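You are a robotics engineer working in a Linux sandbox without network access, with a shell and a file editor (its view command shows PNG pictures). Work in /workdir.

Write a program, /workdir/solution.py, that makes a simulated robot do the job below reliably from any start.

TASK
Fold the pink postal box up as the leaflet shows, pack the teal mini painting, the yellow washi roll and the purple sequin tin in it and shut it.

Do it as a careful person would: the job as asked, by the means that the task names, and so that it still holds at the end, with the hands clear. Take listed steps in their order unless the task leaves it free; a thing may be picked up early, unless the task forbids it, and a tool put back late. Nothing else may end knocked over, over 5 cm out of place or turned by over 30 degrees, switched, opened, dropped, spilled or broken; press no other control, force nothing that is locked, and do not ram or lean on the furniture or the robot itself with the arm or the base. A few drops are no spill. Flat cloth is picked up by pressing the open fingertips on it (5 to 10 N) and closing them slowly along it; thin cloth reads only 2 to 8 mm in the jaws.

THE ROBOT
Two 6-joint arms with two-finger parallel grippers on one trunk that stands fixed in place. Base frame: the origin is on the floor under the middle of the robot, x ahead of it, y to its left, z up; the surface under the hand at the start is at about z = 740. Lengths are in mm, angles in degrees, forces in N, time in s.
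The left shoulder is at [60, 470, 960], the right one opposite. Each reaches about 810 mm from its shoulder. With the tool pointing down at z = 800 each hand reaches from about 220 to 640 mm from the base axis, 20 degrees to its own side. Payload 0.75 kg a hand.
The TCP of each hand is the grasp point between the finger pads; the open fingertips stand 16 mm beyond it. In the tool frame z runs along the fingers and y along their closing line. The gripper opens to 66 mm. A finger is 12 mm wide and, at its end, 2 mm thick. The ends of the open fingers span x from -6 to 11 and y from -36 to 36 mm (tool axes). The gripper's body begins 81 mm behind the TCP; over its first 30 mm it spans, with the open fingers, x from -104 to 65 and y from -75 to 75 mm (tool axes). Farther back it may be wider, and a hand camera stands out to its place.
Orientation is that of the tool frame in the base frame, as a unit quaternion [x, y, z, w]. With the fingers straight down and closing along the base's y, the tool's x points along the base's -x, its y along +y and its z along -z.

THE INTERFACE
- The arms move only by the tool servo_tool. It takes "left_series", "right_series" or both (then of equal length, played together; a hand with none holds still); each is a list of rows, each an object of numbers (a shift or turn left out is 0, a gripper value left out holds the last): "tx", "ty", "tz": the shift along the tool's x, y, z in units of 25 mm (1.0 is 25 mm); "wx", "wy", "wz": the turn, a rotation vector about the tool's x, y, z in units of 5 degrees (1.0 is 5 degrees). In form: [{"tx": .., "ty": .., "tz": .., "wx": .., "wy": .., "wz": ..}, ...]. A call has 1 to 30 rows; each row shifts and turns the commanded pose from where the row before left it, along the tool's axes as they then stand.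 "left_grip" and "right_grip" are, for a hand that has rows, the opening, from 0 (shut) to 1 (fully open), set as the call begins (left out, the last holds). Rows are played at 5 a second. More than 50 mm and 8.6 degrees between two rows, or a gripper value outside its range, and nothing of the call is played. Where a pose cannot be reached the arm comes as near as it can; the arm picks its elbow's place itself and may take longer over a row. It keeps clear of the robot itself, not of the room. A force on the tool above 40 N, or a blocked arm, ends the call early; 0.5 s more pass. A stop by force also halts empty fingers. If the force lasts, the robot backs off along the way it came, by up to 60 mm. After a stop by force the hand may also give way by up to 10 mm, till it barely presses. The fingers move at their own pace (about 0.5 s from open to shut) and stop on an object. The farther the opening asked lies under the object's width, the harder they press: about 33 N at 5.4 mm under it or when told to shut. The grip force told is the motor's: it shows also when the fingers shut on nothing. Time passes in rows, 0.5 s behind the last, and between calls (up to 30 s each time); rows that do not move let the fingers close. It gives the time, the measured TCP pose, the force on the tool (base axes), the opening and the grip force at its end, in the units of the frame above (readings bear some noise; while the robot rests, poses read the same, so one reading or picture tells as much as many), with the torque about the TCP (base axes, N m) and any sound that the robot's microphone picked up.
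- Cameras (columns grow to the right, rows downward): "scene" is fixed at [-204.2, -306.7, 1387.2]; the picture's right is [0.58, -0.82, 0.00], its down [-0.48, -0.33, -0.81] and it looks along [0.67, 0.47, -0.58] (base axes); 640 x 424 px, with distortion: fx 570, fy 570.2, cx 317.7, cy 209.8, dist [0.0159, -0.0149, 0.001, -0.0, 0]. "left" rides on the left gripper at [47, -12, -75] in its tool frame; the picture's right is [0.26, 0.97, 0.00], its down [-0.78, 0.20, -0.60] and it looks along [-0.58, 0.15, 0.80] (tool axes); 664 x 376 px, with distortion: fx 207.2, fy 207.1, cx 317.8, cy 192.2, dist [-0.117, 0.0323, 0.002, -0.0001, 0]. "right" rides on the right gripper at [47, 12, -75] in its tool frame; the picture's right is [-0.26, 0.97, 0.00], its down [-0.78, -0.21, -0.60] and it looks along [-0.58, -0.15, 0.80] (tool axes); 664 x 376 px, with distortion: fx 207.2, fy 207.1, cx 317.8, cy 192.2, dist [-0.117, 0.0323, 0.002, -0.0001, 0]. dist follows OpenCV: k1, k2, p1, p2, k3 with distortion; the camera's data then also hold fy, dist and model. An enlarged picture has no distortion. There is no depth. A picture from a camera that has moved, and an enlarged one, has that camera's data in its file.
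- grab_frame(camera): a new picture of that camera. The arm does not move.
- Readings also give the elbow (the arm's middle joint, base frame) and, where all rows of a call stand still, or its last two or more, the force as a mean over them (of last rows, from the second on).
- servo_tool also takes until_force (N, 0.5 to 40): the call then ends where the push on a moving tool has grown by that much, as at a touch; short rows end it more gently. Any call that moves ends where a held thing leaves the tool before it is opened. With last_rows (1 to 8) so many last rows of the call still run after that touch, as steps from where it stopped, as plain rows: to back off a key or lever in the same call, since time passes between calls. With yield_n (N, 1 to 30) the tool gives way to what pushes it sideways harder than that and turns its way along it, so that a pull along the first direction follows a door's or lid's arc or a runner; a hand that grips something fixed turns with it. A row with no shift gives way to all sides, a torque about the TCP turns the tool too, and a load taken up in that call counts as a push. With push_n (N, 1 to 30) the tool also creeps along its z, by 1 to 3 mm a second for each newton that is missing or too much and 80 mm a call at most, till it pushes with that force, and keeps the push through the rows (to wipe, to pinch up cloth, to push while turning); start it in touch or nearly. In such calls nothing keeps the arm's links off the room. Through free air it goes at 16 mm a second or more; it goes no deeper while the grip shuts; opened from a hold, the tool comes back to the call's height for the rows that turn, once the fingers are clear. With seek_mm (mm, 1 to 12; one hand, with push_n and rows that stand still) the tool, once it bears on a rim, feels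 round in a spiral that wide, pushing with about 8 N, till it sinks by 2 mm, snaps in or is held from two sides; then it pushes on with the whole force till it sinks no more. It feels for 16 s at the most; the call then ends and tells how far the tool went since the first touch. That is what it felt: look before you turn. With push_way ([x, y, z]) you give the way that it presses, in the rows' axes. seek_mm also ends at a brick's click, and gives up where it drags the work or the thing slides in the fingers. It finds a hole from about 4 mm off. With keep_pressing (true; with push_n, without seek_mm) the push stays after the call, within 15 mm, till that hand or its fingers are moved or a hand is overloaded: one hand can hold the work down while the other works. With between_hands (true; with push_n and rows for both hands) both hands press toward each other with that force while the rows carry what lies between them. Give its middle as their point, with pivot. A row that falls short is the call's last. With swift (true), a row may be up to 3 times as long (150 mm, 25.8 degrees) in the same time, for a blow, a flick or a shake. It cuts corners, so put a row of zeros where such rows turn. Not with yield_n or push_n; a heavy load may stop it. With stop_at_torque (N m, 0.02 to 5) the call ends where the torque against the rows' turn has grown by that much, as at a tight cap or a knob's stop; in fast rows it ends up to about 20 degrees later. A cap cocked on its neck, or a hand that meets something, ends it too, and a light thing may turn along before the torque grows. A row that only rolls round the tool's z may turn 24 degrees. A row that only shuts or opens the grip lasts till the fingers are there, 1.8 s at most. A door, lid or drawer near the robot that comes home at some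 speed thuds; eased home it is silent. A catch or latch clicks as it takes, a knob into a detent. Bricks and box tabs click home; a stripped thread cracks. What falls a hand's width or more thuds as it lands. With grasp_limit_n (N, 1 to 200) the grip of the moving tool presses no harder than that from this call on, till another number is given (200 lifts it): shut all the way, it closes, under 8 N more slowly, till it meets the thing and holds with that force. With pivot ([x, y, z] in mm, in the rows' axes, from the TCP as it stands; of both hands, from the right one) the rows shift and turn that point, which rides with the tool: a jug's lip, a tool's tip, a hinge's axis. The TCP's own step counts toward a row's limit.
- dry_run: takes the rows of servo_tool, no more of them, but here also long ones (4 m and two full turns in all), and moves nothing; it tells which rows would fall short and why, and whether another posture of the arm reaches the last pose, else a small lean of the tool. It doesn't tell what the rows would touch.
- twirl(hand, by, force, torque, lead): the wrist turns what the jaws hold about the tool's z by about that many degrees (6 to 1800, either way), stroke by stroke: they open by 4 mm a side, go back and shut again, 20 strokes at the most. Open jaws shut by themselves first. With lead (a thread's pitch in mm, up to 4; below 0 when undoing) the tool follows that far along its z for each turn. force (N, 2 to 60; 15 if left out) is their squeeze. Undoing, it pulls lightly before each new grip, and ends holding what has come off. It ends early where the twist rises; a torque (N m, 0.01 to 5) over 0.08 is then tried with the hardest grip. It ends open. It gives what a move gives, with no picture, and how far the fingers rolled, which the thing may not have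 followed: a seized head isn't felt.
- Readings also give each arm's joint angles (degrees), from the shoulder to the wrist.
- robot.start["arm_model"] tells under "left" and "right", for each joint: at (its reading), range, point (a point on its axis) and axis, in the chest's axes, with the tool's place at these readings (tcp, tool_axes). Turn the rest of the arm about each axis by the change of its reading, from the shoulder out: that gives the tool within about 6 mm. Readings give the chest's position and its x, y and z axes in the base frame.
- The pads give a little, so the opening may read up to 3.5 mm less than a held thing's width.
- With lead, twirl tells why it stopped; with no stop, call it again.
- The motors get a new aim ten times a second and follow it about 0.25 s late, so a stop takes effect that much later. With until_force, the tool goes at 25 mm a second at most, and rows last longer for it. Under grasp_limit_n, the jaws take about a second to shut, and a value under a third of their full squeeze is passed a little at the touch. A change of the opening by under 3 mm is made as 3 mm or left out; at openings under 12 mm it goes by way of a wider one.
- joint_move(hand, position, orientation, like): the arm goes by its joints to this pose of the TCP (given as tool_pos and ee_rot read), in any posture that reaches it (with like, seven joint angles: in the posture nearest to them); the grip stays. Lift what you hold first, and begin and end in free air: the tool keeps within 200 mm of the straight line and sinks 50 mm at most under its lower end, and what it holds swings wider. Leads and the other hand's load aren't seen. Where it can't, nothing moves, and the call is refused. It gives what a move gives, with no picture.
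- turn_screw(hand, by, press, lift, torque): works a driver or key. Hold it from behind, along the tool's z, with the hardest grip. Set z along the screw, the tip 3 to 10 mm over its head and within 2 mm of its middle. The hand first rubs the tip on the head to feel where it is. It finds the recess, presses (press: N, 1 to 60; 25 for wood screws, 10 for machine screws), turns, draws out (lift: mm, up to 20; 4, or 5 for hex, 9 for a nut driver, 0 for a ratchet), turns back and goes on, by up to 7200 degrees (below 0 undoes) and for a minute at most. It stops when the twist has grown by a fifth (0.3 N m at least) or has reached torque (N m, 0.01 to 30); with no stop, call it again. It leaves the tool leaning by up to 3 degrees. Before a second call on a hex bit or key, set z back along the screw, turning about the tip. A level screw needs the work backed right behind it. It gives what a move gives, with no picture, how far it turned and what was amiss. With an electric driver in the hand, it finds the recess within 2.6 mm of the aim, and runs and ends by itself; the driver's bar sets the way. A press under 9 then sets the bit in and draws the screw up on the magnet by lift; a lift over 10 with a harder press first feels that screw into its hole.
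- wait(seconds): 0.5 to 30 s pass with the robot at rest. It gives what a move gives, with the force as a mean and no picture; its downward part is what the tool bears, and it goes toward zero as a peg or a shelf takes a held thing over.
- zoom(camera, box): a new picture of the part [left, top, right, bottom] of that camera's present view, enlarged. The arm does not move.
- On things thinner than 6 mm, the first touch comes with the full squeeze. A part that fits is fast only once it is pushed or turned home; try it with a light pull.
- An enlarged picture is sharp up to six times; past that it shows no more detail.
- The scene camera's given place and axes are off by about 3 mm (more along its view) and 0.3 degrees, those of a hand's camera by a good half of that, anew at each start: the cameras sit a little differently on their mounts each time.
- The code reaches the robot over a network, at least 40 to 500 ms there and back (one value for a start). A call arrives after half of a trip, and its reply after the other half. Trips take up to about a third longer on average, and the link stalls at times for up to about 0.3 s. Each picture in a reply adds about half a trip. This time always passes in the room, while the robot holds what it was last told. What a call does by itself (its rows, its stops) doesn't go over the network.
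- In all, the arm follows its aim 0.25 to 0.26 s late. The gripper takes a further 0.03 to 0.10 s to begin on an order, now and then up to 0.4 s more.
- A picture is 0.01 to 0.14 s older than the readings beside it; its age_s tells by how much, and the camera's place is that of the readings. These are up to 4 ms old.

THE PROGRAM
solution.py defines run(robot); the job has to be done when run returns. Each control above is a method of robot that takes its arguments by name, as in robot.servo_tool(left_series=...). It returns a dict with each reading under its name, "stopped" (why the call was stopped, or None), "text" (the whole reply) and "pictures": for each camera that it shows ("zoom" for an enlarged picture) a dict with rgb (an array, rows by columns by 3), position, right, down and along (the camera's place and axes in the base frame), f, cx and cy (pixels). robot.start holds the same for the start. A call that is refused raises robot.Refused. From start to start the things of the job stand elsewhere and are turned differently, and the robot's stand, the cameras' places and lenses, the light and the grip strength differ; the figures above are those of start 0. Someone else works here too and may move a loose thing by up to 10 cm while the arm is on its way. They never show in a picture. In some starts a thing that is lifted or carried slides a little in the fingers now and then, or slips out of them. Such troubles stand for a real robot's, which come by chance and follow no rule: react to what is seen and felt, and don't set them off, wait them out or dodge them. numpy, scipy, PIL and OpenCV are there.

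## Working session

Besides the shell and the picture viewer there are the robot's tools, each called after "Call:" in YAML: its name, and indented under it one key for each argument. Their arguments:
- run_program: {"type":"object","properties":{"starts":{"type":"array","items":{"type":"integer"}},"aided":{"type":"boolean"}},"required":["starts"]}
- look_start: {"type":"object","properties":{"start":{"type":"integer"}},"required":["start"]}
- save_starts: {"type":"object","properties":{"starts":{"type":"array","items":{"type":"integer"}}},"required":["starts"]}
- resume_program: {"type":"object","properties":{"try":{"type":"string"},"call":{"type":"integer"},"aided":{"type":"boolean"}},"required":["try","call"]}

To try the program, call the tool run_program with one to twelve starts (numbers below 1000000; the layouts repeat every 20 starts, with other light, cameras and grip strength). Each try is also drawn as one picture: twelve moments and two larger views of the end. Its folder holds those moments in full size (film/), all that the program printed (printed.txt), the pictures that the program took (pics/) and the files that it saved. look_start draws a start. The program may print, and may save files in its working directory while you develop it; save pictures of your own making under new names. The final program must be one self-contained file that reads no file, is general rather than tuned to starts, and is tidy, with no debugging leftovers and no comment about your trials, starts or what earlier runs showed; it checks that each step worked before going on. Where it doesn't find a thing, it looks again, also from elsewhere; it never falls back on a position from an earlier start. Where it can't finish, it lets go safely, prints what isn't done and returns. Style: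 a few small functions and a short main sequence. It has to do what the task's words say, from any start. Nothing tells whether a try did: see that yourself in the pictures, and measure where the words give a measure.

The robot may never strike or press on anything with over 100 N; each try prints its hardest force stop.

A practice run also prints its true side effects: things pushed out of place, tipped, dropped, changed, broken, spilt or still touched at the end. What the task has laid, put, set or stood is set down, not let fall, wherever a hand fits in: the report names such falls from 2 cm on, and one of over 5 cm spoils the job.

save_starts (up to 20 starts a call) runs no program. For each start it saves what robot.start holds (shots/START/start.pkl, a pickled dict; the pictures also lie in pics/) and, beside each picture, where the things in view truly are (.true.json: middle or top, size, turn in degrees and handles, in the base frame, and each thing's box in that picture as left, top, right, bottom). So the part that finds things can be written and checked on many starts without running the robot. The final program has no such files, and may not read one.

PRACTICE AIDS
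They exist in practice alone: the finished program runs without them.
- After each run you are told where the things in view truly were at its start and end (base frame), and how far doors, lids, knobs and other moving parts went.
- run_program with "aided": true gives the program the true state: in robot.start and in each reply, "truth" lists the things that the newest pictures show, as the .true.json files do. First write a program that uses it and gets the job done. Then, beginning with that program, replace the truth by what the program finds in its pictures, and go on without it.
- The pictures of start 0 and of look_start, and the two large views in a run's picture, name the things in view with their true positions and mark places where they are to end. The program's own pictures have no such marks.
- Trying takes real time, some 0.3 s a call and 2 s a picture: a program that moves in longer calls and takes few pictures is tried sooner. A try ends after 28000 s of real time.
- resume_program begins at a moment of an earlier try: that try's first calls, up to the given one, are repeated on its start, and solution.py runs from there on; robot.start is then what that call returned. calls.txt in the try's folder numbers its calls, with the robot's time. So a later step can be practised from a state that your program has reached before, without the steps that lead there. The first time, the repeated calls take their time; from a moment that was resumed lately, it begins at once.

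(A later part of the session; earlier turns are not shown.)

View /tmp/m0.png

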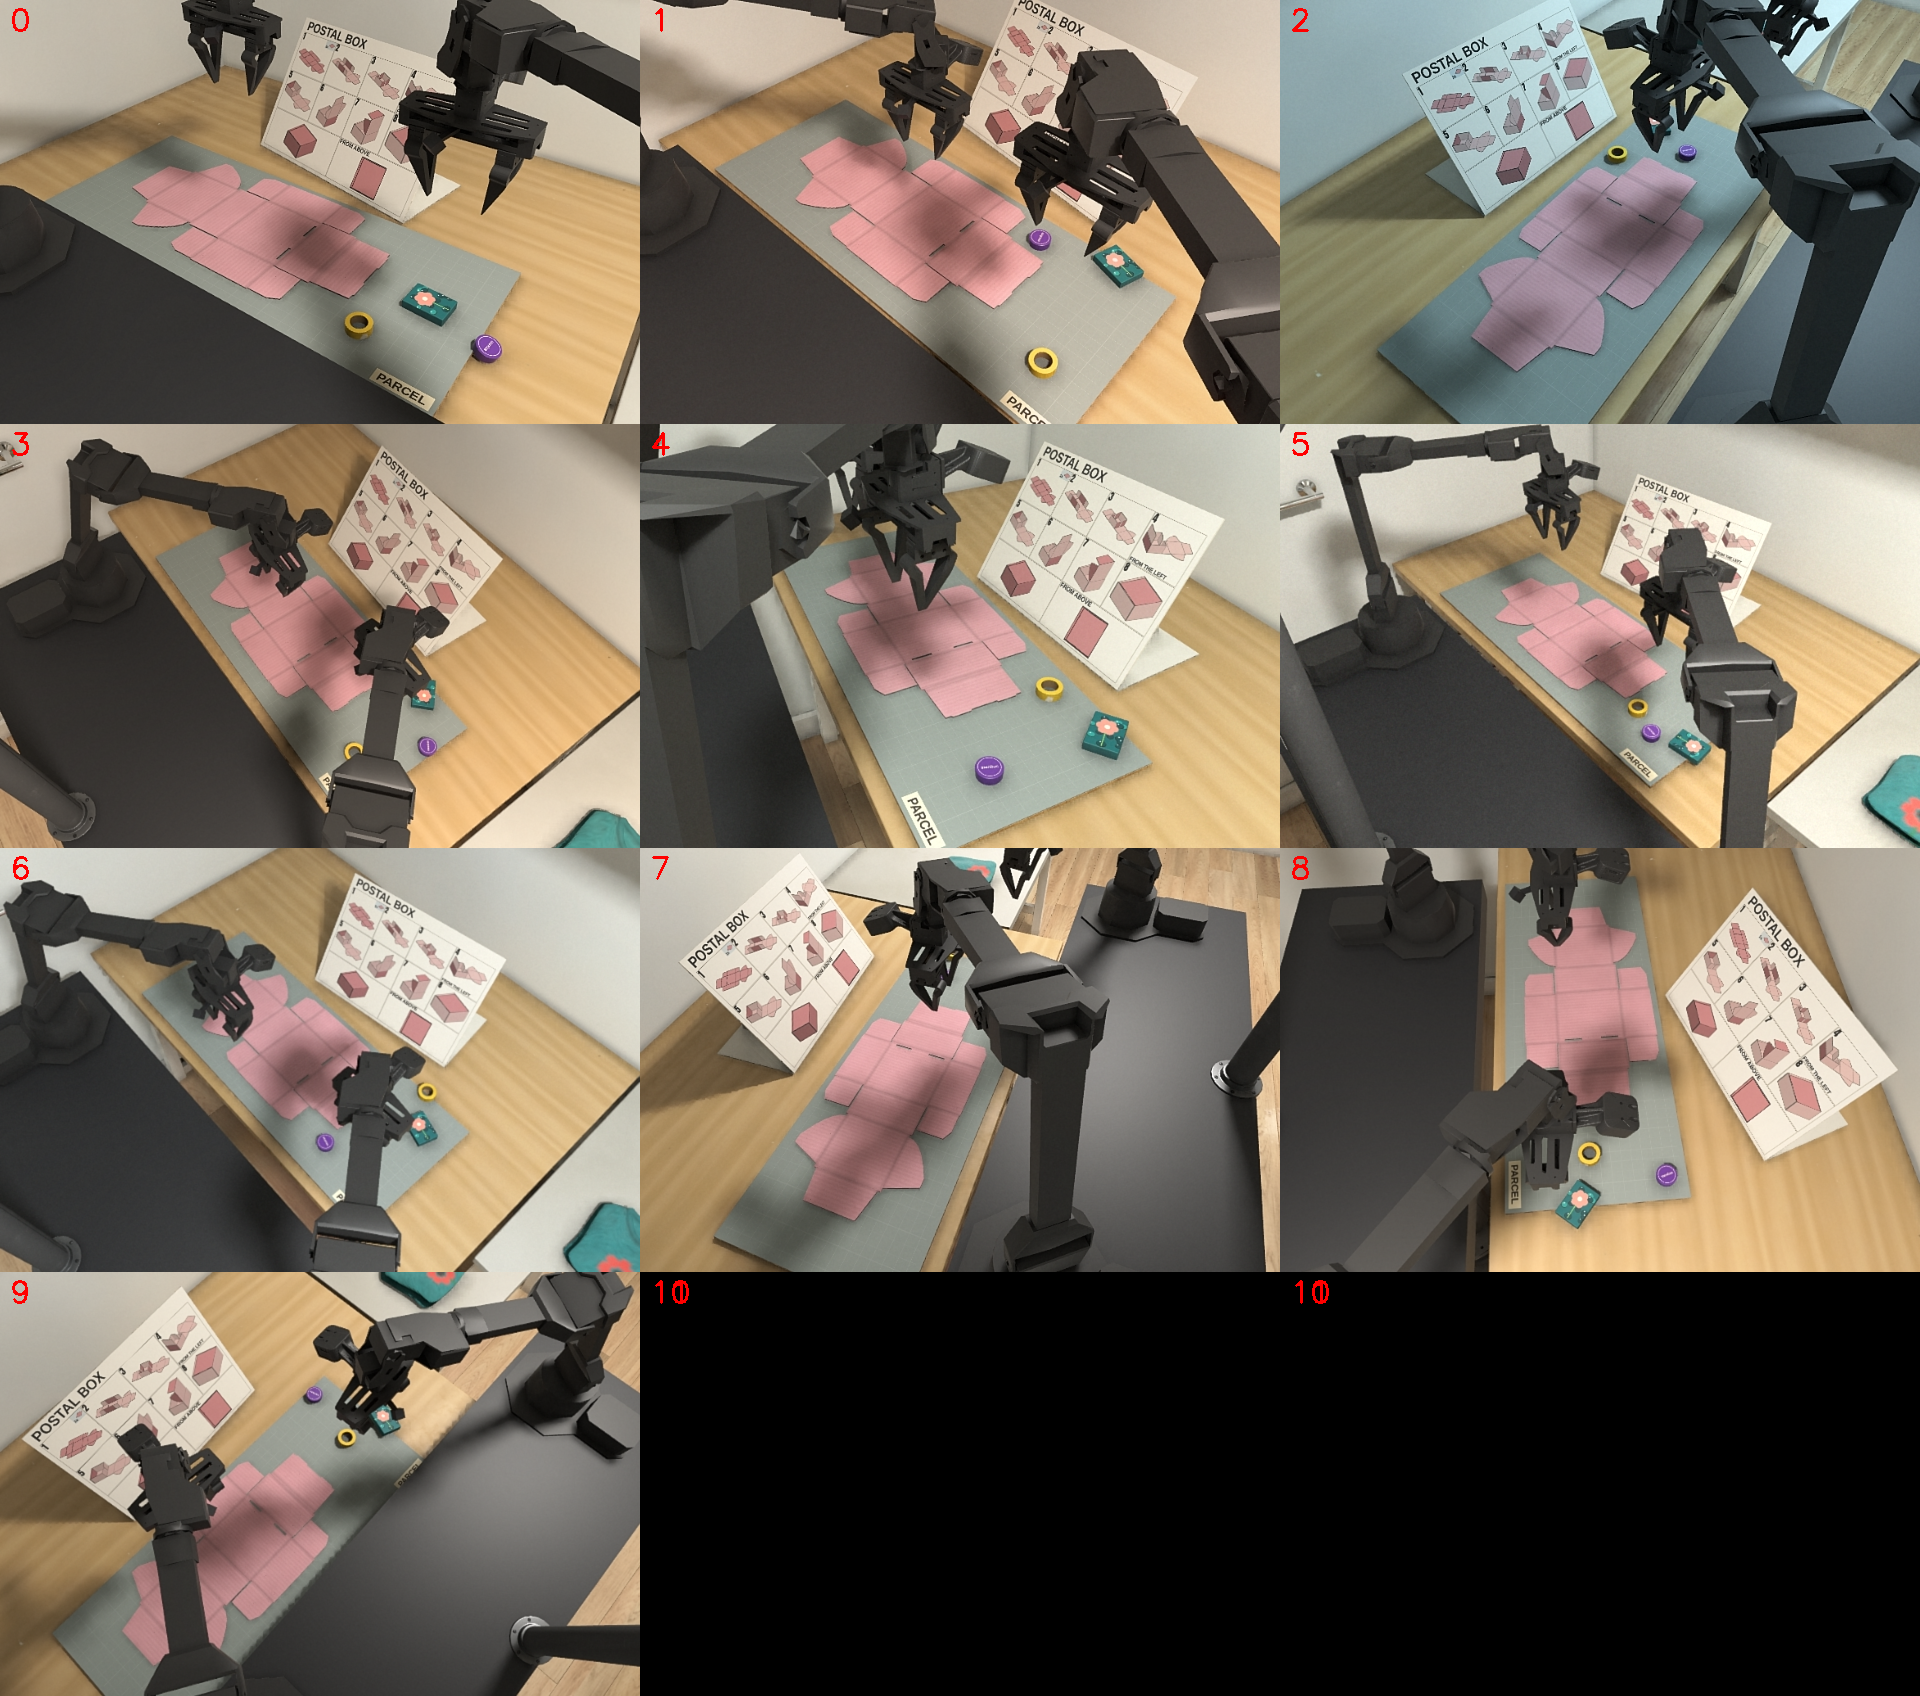

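View /tmp/m10.png

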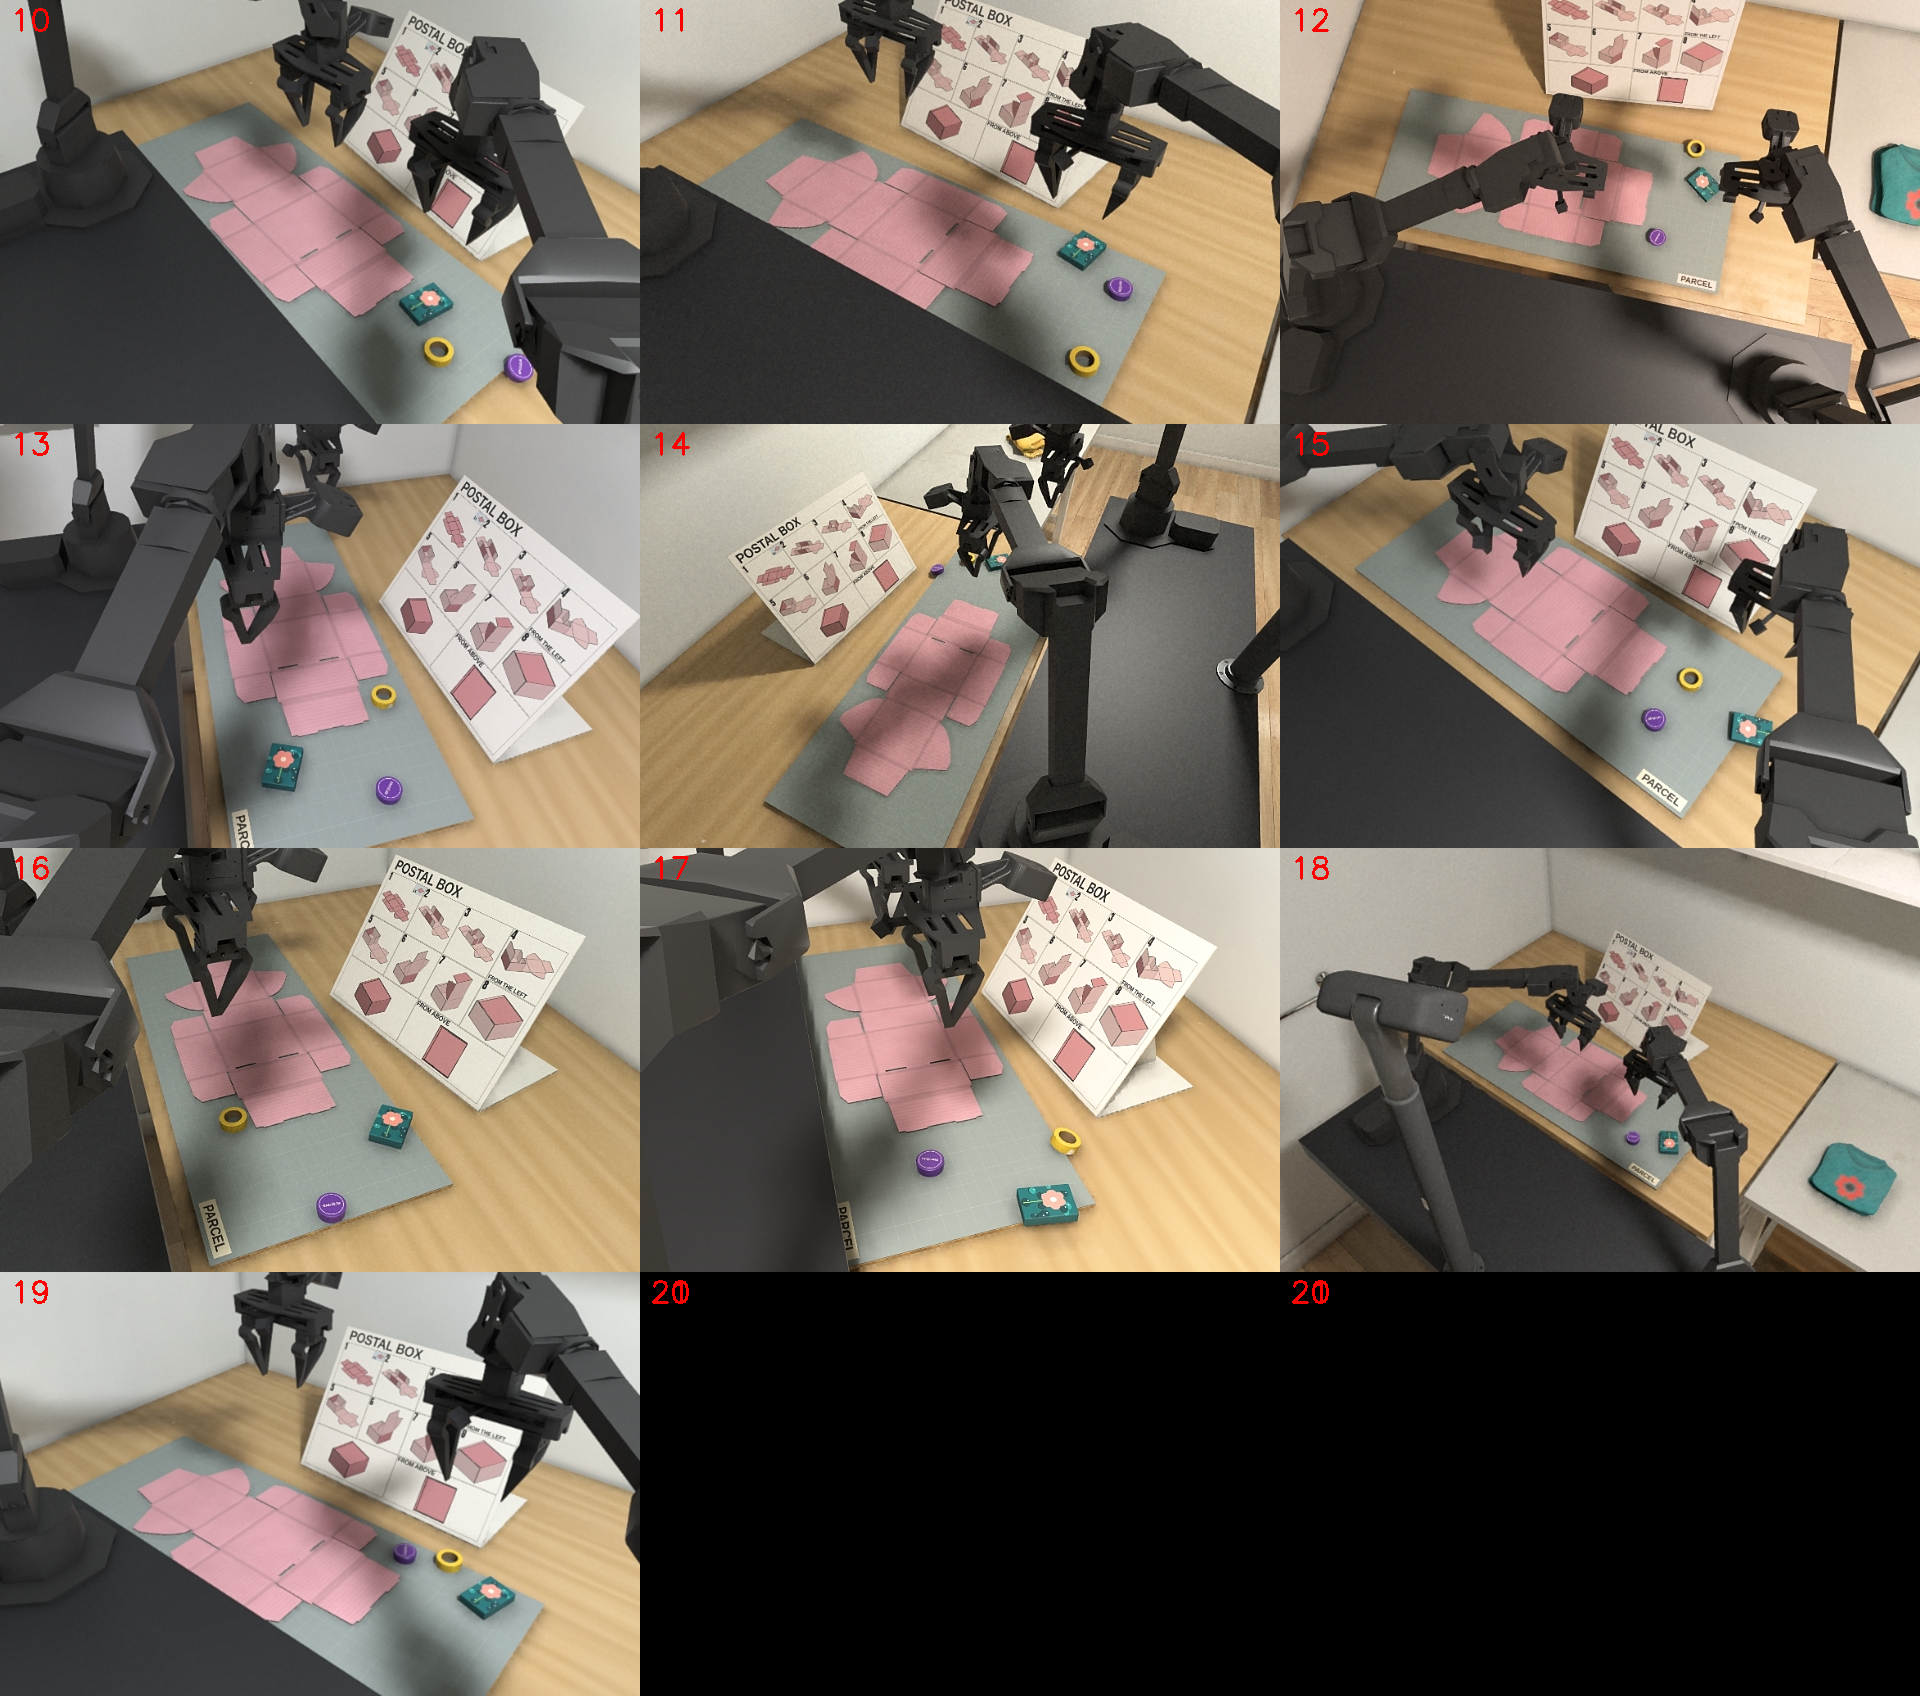

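```bash
cd /workdir; python3 -c "
import json,pickle
for i in range(20):
    T={}
    for c in ['scene','left','right']:
        for t in json.load(open(f'shots/{i}/pics/000_{c}.true.json'))['things']: T[t['name']]=t
    d=pickle.load(open(f'shots/{i}/start.pkl','rb'))
    f=lambda n:(T[n]['centre'],T[n]['yaw'],T[n]['size'],T[n]['tilt']) if n in T else None
    print(i,'box',f('pink postal box'),'board',f('parcel project board')[:2])
    print('    ',f('teal mini painting'),f('yellow washi roll'),f('purple sequin tin'))
    print('    ',d['left_tool_pos'],d['right_tool_pos'],d['chest position'],d['pictures']['scene']['position'], d['pictures']['scene']['f'],d['pictures']['left']['f'],d['pictures']['left']['rgb'].shape, d['arm_model']['left']['point'][1])
    if i in (2,7): print([ (n,t) for n,t in T.items() if 'lid' in n or 'flap' in n or 'wing' in n or 'leaf' in n])
    names=set(T)
print(names)
"
cat > solution.py <<'E'
import numpy as np, cv2
def run(robot):
    r=robot.zoom(camera="scene",box=[335,15,590,230])
    for k,p in r["pictures"].items(): print(k,p["rgb"].shape)
    for b in ([385,20,470,110],[440,40,530,125],[490,70,590,160],[350,80,440,165],[410,110,500,200],[460,120,560,220],[335,130,430,210]):
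        robot.zoom(camera="scene",box=b)
    robot.zoom(camera="scene",box=[150,110,390,300])
    robot.zoom(camera="scene",box=[250,200,390,300])
E
```

```text
0 box ([420.0, 243.0, 749.0], 0.0, [143.0, 133.0, 3.0], 0) board ([405.0, 250.0, 744.0], -90.0)
     ([411.0, -80.0, 756.0], -3.0, [50.0, 70.0, 16.0], 0) ([310.0, -14.0, 756.0], -49.0, [42.0, 42.0, 16.0], 0) ([381.0, -186.0, 752.0], -7.0, [39.0, 39.0, 16.0], 14)
     [370.7, 256.6, 1058.3] [331.2, -125.5, 1026.7] [-0.1, -0.0, 960.1] [-204.2 -306.7 1387.2] 570.0 207.2 (376, 664, 3) [60.0, 470.0, 0.0]
1 box ([405.0, 175.0, 749.0], 0.0, [143.0, 133.0, 3.0], 0) board ([390.0, 181.0, 744.0], -90.0)
     ([544.0, -137.0, 756.0], -18.0, [50.0, 70.0, 16.0], 0) ([309.0, -152.0, 756.0], 83.0, [42.0, 42.0, 16.0], 0) ([502.0, -5.0, 756.0], -164.0, [39.0, 39.0, 16.0], 0)
     [387.5, 157.1, 954.6] [321.7, -148.5, 1028.1] [-0.2, -0.1, 960.0] [ -93.9 -345.6 1486.3] 563.8 207.2 (376, 664, 3) [60.0, 470.0, 0.0]
2 box ([464.0, 196.0, 749.0], 0.0, [143.0, 133.0, 3.0], 0) board ([449.0, 203.0, 744.0], -90.0)
     ([567.0, -118.0, 756.0], -128.0, [50.0, 70.0, 16.0], 0) ([578.0, 19.0, 756.0], -15.0, [42.0, 42.0, 16.0], 0) ([459.0, -77.0, 756.0], -126.0, [39.0, 39.0, 16.0], 0)
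     [367.5, 199.8, 1036.2] [333.1, -119.4, 1019.4] [0.1, 0.0, 959.9] [ 101.8  722.  1496. ] 508.9 207.2 (376, 664, 3) [60.0, 470.0, 0.0]
[('pink postal box left lid wing', {'name': 'pink postal box left lid wing', 'centre': [371.0, 397.0, 749.0], 'handles': [[342.0, 416.0, 749.0]], 'moves': 'turns', 'axis': [0.0, 1.0, 0.0], 'pivot': [396.0, 394.0, 749.0], 'now': 0.0, 'shut_open': [90.0, 0.0], 'box': [680, -1, 727, 34]}), ('pink postal box lid', {'name': 'pink postal box lid', 'centre': [463.0, 394.0, 749.0], 'moves': 'turns', 'axis': [1.0, 0.0, 0.0], 'pivot': [463.0, 333.0, 749.0], 'now': -0.0, 'shut_open': [90.0, 0.0], 'box': [589, 21, 719, 127]})]
3 box ([406.0, 126.0, 749.0], -1.0, [143.0, 133.0, 3.0], 0) board ([391.0, 133.0, 744.0], -91.0)
     ([530.0, -172.0, 756.0], 134.0, [50.0, 70.0, 16.0], 0) ([316.0, -191.0, 756.0], 122.0, [42.0, 42.0, 16.0], 0) ([452.0, -272.0, 756.0], -128.0, [39.0, 39.0, 16.0], 0)
     [337.7, 106.9, 1026.0] [375.7, -183.9, 1002.8] [0.1, -0.0, 960.1] [  -4.  -504.5 1921.2] 570.0 207.2 (376, 664, 3) [60.0, 470.0, 0.0]
4 box ([457.0, 131.0, 749.0], 0.0, [143.0, 133.0, 3.0], 0) board ([442.0, 138.0, 744.0], -90.0)
     ([581.0, -217.0, 756.0], -52.0, [50.0, 70.0, 16.0], 0) ([563.0, -99.0, 756.0], -47.0, [42.0, 42.0, 16.0], 0) ([399.0, -202.0, 756.0], 160.0, [39.0, 39.0, 16.0], 0)
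     [345.5, 77.3, 1027.2] [324.0, -142.7, 1034.7] [0.1, 0.1, 960.0] [ 134.  -646.1 1351.5] 570.0 207.2 (376, 664, 3) [60.0, 470.0, 0.0]
5 box ([455.0, 266.0, 749.0], -1.0, [143.0, 133.0, 3.0], 0) board ([440.0, 273.0, 744.0], -91.0)
     ([389.0, -133.0, 756.0], -173.0, [50.0, 70.0, 16.0], 0) ([382.0, 11.0, 756.0], 11.0, [42.0, 42.0, 16.0], 0) ([355.0, -57.0, 756.0], 83.0, [39.0, 39.0, 16.0], 0)
     [367.1, 265.4, 1075.1] [335.2, -113.8, 1034.2] [-0.2, -0.1, 959.9] [-244.5 -586.4 1656.3] 570.0 207.2 (376, 664, 3) [60.0, 470.0, 0.0]
6 box ([456.0, 88.0, 749.0], 0.0, [143.0, 133.0, 3.0], 0) board ([441.0, 95.0, 744.0], -90.0)
     ([528.0, -248.0, 756.0], -18.0, [50.0, 70.0, 16.0], 0) ([607.0, -195.0, 756.0], 98.0, [42.0, 42.0, 16.0], 0) ([344.0, -131.0, 756.0], -107.0, [39.0, 39.0, 16.0], 0)
     [279.6, 78.2, 1058.9] [344.0, -237.2, 1001.3] [-0.1, 0.1, 960.0] [ -14.8 -511.3 1925.3] 570.0 207.2 (376, 664, 3) [60.0, 470.0, 0.0]
7 box ([407.0, 137.0, 749.0], -1.0, [143.0, 133.0, 3.0], 0) board ([392.0, 144.0, 744.0], -91.0)
     ([304.0, -144.0, 756.0], 95.0, [50.0, 70.0, 16.0], 0) ([456.0, -269.0, 756.0], -95.0, [42.0, 42.0, 16.0], 0) ([442.0, -175.0, 756.0], 77.0, [39.0, 39.0, 16.0], 0)
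     [327.1, 135.9, 1006.9] [263.1, -121.3, 1082.9] [-0.1, 0.1, 960.2] [  98.3  675.5 1521.6] 463.9 207.2 (376, 664, 3) [60.0, 470.0, 0.0]
[('pink postal box left lid wing', {'name': 'pink postal box left lid wing', 'centre': [318.0, 340.0, 749.0], 'handles': [[289.0, 359.0, 749.0]], 'moves': 'turns', 'axis': [0.02, 1.0, 0.0], 'pivot': [343.0, 336.0, 749.0], 'now': 0.0, 'shut_open': [90.0, 0.0], 'box': [571, -49, 747, 32]})]
8 box ([405.0, 254.0, 749.0], 0.0, [143.0, 133.0, 3.0], 0) board ([390.0, 261.0, 744.0], -90.0)
     ([356.0, -155.0, 756.0], -39.0, [50.0, 70.0, 16.0], 0) ([383.0, -64.0, 756.0], -38.0, [42.0, 42.0, 16.0], 0) ([522.0, -116.0, 756.0], -164.0, [39.0, 39.0, 16.0], 0)
     [354.6, 223.0, 1075.4] [326.0, -138.3, 1008.3] [-0.2, 0.1, 960.0] [ 375.8 -383.1 1700.1] 516.8 207.2 (376, 664, 3) [60.0, 470.0, 0.0]
9 box ([360.0, 220.0, 749.0], -1.0, [143.0, 133.0, 3.0], 0) board ([345.0, 227.0, 744.0], -91.0)
     ([316.0, -201.0, 754.0], -110.0, [50.0, 70.0, 16.0], 11) ([352.0, -104.0, 756.0], 89.0, [42.0, 42.0, 16.0], 0) ([485.0, -137.0, 756.0], -167.0, [39.0, 39.0, 16.0], 0)
     [399.4, 260.3, 1025.9] [283.7, -60.1, 1063.7] [-0.1, 0.1, 959.8] [ 113.1  267.4 1804.8] 475.1 207.2 (376, 664, 3) [60.0, 470.0, 0.0]
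10 box ([358.0, 238.0, 749.0], 2.0, [143.0, 133.0, 3.0], 0) board ([343.0, 244.0, 744.0], -88.0)
     ([402.0, -25.0, 756.0], -95.0, [50.0, 70.0, 16.0], 0) ([353.0, -100.0, 756.0], 103.0, [42.0, 42.0, 16.0], 0) ([428.0, -187.0, 752.0], 37.0, [39.0, 39.0, 16.0], 16)
     [321.5, 148.3, 1038.6] [345.6, -77.5, 1016.4] [0.2, 0.1, 960.0] [ -80.8 -378.5 1474.4] 570.0 207.2 (376, 664, 3) [60.0, 470.0, 0.0]
11 box ([357.0, 182.0, 749.0], 0.0, [143.0, 133.0, 3.0], 0) board ([342.0, 189.0, 744.0], -90.0)
     ([474.0, -97.0, 756.0], -101.0, [50.0, 70.0, 16.0], 0) ([274.0, -185.0, 756.0], 154.0, [42.0, 42.0, 16.0], 0) ([427.0, -181.0, 756.0], 17.0, [39.0, 39.0, 16.0], 0)
     [364.4, 205.4, 1039.2] [333.2, -118.1, 993.1] [0.1, -0.0, 960.0] [-182.1 -265.6 1443.9] 547.7 207.2 (376, 664, 3) [60.0, 470.0, 0.0]
12 box ([413.0, 68.0, 749.0], -1.0, [143.0, 133.0, 3.0], 0) board ([398.0, 75.0, 744.0], -91.0)
     ([472.0, -270.0, 756.0], -38.0, [50.0, 70.0, 16.0], 0) ([556.0, -235.0, 756.0], -40.0, [42.0, 42.0, 16.0], 0) ([323.0, -183.0, 756.0], -18.0, [39.0, 39.0, 16.0], 0)
     [353.1, 35.7, 1028.5] [388.8, -305.2, 1008.9] [0.1, 0.1, 960.0] [ 167.   -78.5 1757.2] 429.8 207.2 (376, 664, 3) [60.0, 470.0, 0.0]
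13 box ([404.0, 235.0, 749.0], 1.0, [143.0, 133.0, 3.0], 0) board ([389.0, 241.0, 744.0], -89.0)
     ([315.0, -33.0, 756.0], -24.0, [50.0, 70.0, 16.0], 0) ([510.0, 60.0, 756.0], 2.0, [42.0, 42.0, 16.0], 0) ([458.0, -110.0, 756.0], 47.0, [39.0, 39.0, 16.0], 0)
     [468.3, 377.1, 991.1] [287.9, -36.5, 1080.3] [-0.2, 0.1, 959.9] [ 258.5 -470.3 1441.1] 515.2 207.2 (376, 664, 3) [60.0, 470.0, 0.0]
14 box ([399.0, 179.0, 749.0], 0.0, [143.0, 133.0, 3.0], 0) board ([384.0, 185.0, 744.0], -90.0)
     ([409.0, -229.0, 756.0], 132.0, [50.0, 70.0, 16.0], 0) ([499.0, -200.0, 756.0], 83.0, [42.0, 42.0, 16.0], 0) ([562.0, -122.0, 753.0], -13.0, [39.0, 39.0, 16.0], 18)
     [343.9, 84.8, 1015.7] [265.2, -116.9, 1074.9] [0.1, -0.0, 960.0] [ 119.1  686.9 1526.6] 401.9 207.2 (376, 664, 3) [60.0, 470.0, 0.0]
15 box ([420.0, 93.0, 749.0], 0.0, [143.0, 133.0, 3.0], 0) board ([405.0, 100.0, 744.0], -90.0)
     ([433.0, -330.0, 754.0], 26.0, [50.0, 70.0, 16.0], 9) ([451.0, -193.0, 756.0], -12.0, [42.0, 42.0, 16.0], 0) ([344.0, -188.0, 756.0], -44.0, [39.0, 39.0, 16.0], 0)
     [285.6, 51.8, 1065.0] [447.9, -292.6, 998.2] [0.0, 0.0, 960.1] [ -28.1 -361.6 1638. ] 543.0 207.2 (376, 664, 3) [60.0, 470.0, 0.0]
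16 box ([406.0, 261.0, 749.0], 0.0, [143.0, 133.0, 3.0], 0) board ([391.0, 268.0, 744.0], -90.0)
     ([527.0, -29.0, 756.0], -43.0, [50.0, 70.0, 16.0], 0) ([310.0, 74.0, 756.0], -155.0, [42.0, 42.0, 16.0], 0) ([384.0, -133.0, 756.0], 171.0, [39.0, 39.0, 16.0], 0)
     [382.4, 271.6, 991.5] [281.4, -72.0, 1081.4] [-0.1, -0.1, 960.1] [ 192.1 -565.  1368.4] 570.0 207.2 (376, 664, 3) [60.0, 470.0, 0.0]
17 box ([350.0, 184.0, 749.0], 0.0, [143.0, 133.0, 3.0], 0) board ([335.0, 190.0, 744.0], -90.0)
     ([435.0, -219.0, 756.0], -100.0, [50.0, 70.0, 16.0], 0) ([511.0, -120.0, 753.0], -16.0, [42.0, 42.0, 16.0], 17) ([309.0, -106.0, 756.0], -25.0, [39.0, 39.0, 16.0], 0)
     [320.1, 152.2, 1014.0] [321.5, -149.0, 1045.7] [-0.0, 0.1, 959.9] [ 183.3 -642.3 1351.1] 570.0 207.2 (376, 664, 3) [60.0, 470.0, 0.0]
18 box ([453.0, 237.0, 749.0], 1.0, [143.0, 133.0, 3.0], 0) board ([438.0, 244.0, 744.0], -89.0)
     ([413.0, -121.0, 756.0], 126.0, [50.0, 70.0, 16.0], 0) ([563.0, -103.0, 756.0], 164.0, [42.0, 42.0, 16.0], 0) ([362.0, -36.0, 756.0], -64.0, [39.0, 39.0, 16.0], 0)
     [324.1, 143.8, 1046.8] [343.0, -86.7, 977.9] [0.2, 0.1, 960.3] [-465.8 -584.5 2024.3] 570.0 207.2 (376, 664, 3) [60.0, 470.0, 0.0]
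19 box ([370.0, 293.0, 749.0], 0.0, [143.0, 133.0, 3.0], 0) board ([355.0, 300.0, 744.0], -90.0)
     ([474.0, -48.0, 756.0], -106.0, [50.0, 70.0, 16.0], 0) ([512.0, 37.0, 756.0], 109.0, [42.0, 42.0, 16.0], 0) ([481.0, 103.0, 756.0], -151.0, [39.0, 39.0, 16.0], 0)
     [397.0, 290.3, 1061.6] [353.2, -30.6, 1029.2] [-0.0, -0.1, 960.0] [-174.3 -238.3 1382.4] 570.0 207.2 (376, 664, 3) [60.0, 470.0, 0.0]
{'purple sequin tin', 'pink postal box right side', 'pink postal box wall top', 'pink postal box inside', 'pink postal box', 'pink postal box right back ear', 'parcel project board', 'pink postal box left side', 'pink postal box right front ear', 'pink postal box left front ear', 'pink postal box left back ear', 'pink postal box front wall', 'pink postal box inner wall', 'yellow washi roll', 'teal mini painting', 'pink postal box back wall'}
```

Call:
run_program:
  starts: [4]
  aided: true

```text
start 4: the program ran to its end; ended at 1 s after 10 calls; force stops 0; side effects: none; picture: runs/002_start4/film.png
truly, at the start (base frame, mm): pink postal box middle [457.0, 131.0, 749.0], turned 0.0 degrees; teal mini painting middle [581.0, -217.0, 756.0], turned -52.0 degrees; pink postal box inside top [457.0, 133.0, 751.0], turned 0.0 degrees; yellow washi roll middle [563.0, -99.0, 756.0], turned -47.0 degrees; purple sequin tin middle [399.0, -202.0, 756.0], turned 160.0 degrees; pink postal box left front ear middle [350.0, 39.0, 749.0], turned to -0.0 degrees (shut 90.0, open 0.0); pink postal box left side middle [350.0, 131.0, 749.0], turned to -0.0 degrees (shut 90.0, open 0.0); pink postal box front wall middle [457.0, 29.0, 749.0], turned to -0.0 degrees (shut 90.0, open 0.0); parcel project board middle [442.0, 138.0, 744.0], turned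 -90.0 degrees; pink postal box wall top middle [457.0, -9.0, 749.0], turned to 0.0 degrees (shut 90.0, open 0.0); pink postal box left back ear middle [350.0, 224.0, 749.0], turned to 0.0 degrees (shut 90.0, open 0.0); pink postal box inner wall middle [457.0, -47.0, 749.0], turned to 0.0 degrees (shut 90.0, open 0.0); pink postal box back wall middle [457.0, 233.0, 749.0], turned to -0.0 degrees (shut 90.0, open 0.0); pink postal box right front ear middle [563.0, 38.0, 749.0], turned to -0.0 degrees (shut 90.0, open 0.0); pink postal box right side middle [564.0, 131.0, 749.0], turned to -0.0 degrees (shut 90.0, open 0.0); pink postal box left lid wing middle [365.0, 333.0, 749.0], turned to 0.0 degrees (shut 90.0, open 0.0)
truly, at the end (base frame, mm): pink postal box middle [457.0, 131.0, 749.0], turned 0.0 degrees; teal mini painting middle [581.0, -217.0, 756.0], turned -52.0 degrees; pink postal box inside top [457.0, 133.0, 751.0], turned 0.0 degrees; yellow washi roll middle [563.0, -99.0, 756.0], turned -47.0 degrees; purple sequin tin middle [399.0, -202.0, 756.0], turned 160.0 degrees; pink postal box left front ear middle [350.0, 39.0, 749.0], turned to -0.0 degrees (shut 90.0, open 0.0); pink postal box left side middle [350.0, 131.0, 749.0], turned to -0.0 degrees (shut 90.0, open 0.0); pink postal box front wall middle [457.0, 29.0, 749.0], turned to -0.0 degrees (shut 90.0, open 0.0); parcel project board middle [442.0, 138.0, 744.0], turned -90.0 degrees; pink postal box left back ear middle [350.0, 224.0, 749.0], turned to 0.0 degrees (shut 90.0, open 0.0); pink postal box wall top middle [457.0, -9.0, 749.0], turned to 0.0 degrees (shut 90.0, open 0.0); pink postal box inner wall middle [457.0, -47.0, 749.0], turned to 0.0 degrees (shut 90.0,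 open 0.0); pink postal box back wall middle [457.0, 233.0, 749.0], turned to -0.0 degrees (shut 90.0, open 0.0); pink postal box right front ear middle [563.0, 38.0, 749.0], turned to -0.0 degrees (shut 90.0, open 0.0); pink postal box right side middle [564.0, 131.0, 749.0], turned to -0.0 degrees (shut 90.0, open 0.0); pink postal box left lid wing middle [365.0, 333.0, 749.0], turned to 0.0 degrees (shut 90.0, open 0.0)
truly, parts that move: pink postal box left front ear turns from 90 (shut) to 0 (open) degrees: -0 at the start, -0 to -0 on the way, -0 at the end; pink postal box left side turns from 90 (shut) to 0 (open) degrees: -0 at the start, -0 to -0 on the way, -0 at the end; pink postal box front wall turns from 90 (shut) to 0 (open) degrees: -0 at the start, -0 to -0 on the way, -0 at the end; pink postal box wall top turns from 90 (shut) to 0 (open) degrees: 0 at the start, 0 to 0 on the way, 0 at the end; pink postal box left back ear turns from 90 (shut) to 0 (open) degrees: 0 at the start, 0 to 0 on the way, 0 at the end; pink postal box inner wall turns from 90 (shut) to 0 (open) degrees: 0 at the start, 0 to 0 on the way, 0 at the end; pink postal box back wall turns from 90 (shut) to 0 (open) degrees: -0 at the start, -0 to -0 on the way, -0 at the end; pink postal box right front ear turns from 90 (shut) to 0 (open) degrees: -0 at the start, -0 to -0 on the way, -0 at the end
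zoom (422, 640, 3)
```

```bash
cd /workdir; ls -R runs; cat runs/002_start4/calls.txt; python3 -c "
import cv2,numpy as np,glob
fs=sorted(glob.glob('runs/002_start4/pics/*zoom*.png'))
ims=[cv2.imread(f) for f in fs]
print([i.shape for i in ims])
ims=[cv2.copyMakeBorder(i,0,640-i.shape[0],0,640-i.shape[1],0) for i in ims[1:7]]
cv2.imwrite('/tmp/z.png',np.vstack([np.hstack(ims[:3]),np.hstack(ims[3:6])]))
"
```

```text
runs:
002_start4

runs/002_start4:
calls.txt
film
film.png
pics
printed.txt
solution.py

runs/002_start4/film:
00_0s.png
01_0s.png
02_0s.png
03_0s.png
04_0s.png
05_0s.png
06_1s.png
07_1s.png
08_1s.png
09_1s.png
10_1s.png
11_1s.png

runs/002_start4/pics:
000_left.json
000_left.png
000_right.json
000_right.png
000_scene.json
000_scene.png
001_zoom.json
001_zoom.png
002_zoom.json
002_zoom.png
003_zoom.json
003_zoom.png
004_zoom.json
004_zoom.png
005_zoom.json
005_zoom.png
006_zoom.json
006_zoom.png
007_zoom.json
007_zoom.png
008_zoom.json
008_zoom.png
009_zoom.json
009_zoom.png
010_zoom.json
010_zoom.png
1 0.1 s zoom
2 0.2 s zoom
3 0.3 s zoom
4 0.4 s zoom
5 0.6 s zoom
6 0.7 s zoom
7 0.8 s zoom
8 0.9 s zoom
9 1.0 s zoom
10 1.1 s zoom
[(422, 640, 3), (422, 640, 3), (422, 640, 3), (422, 640, 3), (422, 640, 3), (422, 640, 3), (422, 640, 3), (422, 640, 3), (422, 640, 3), (422, 640, 3)]
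```

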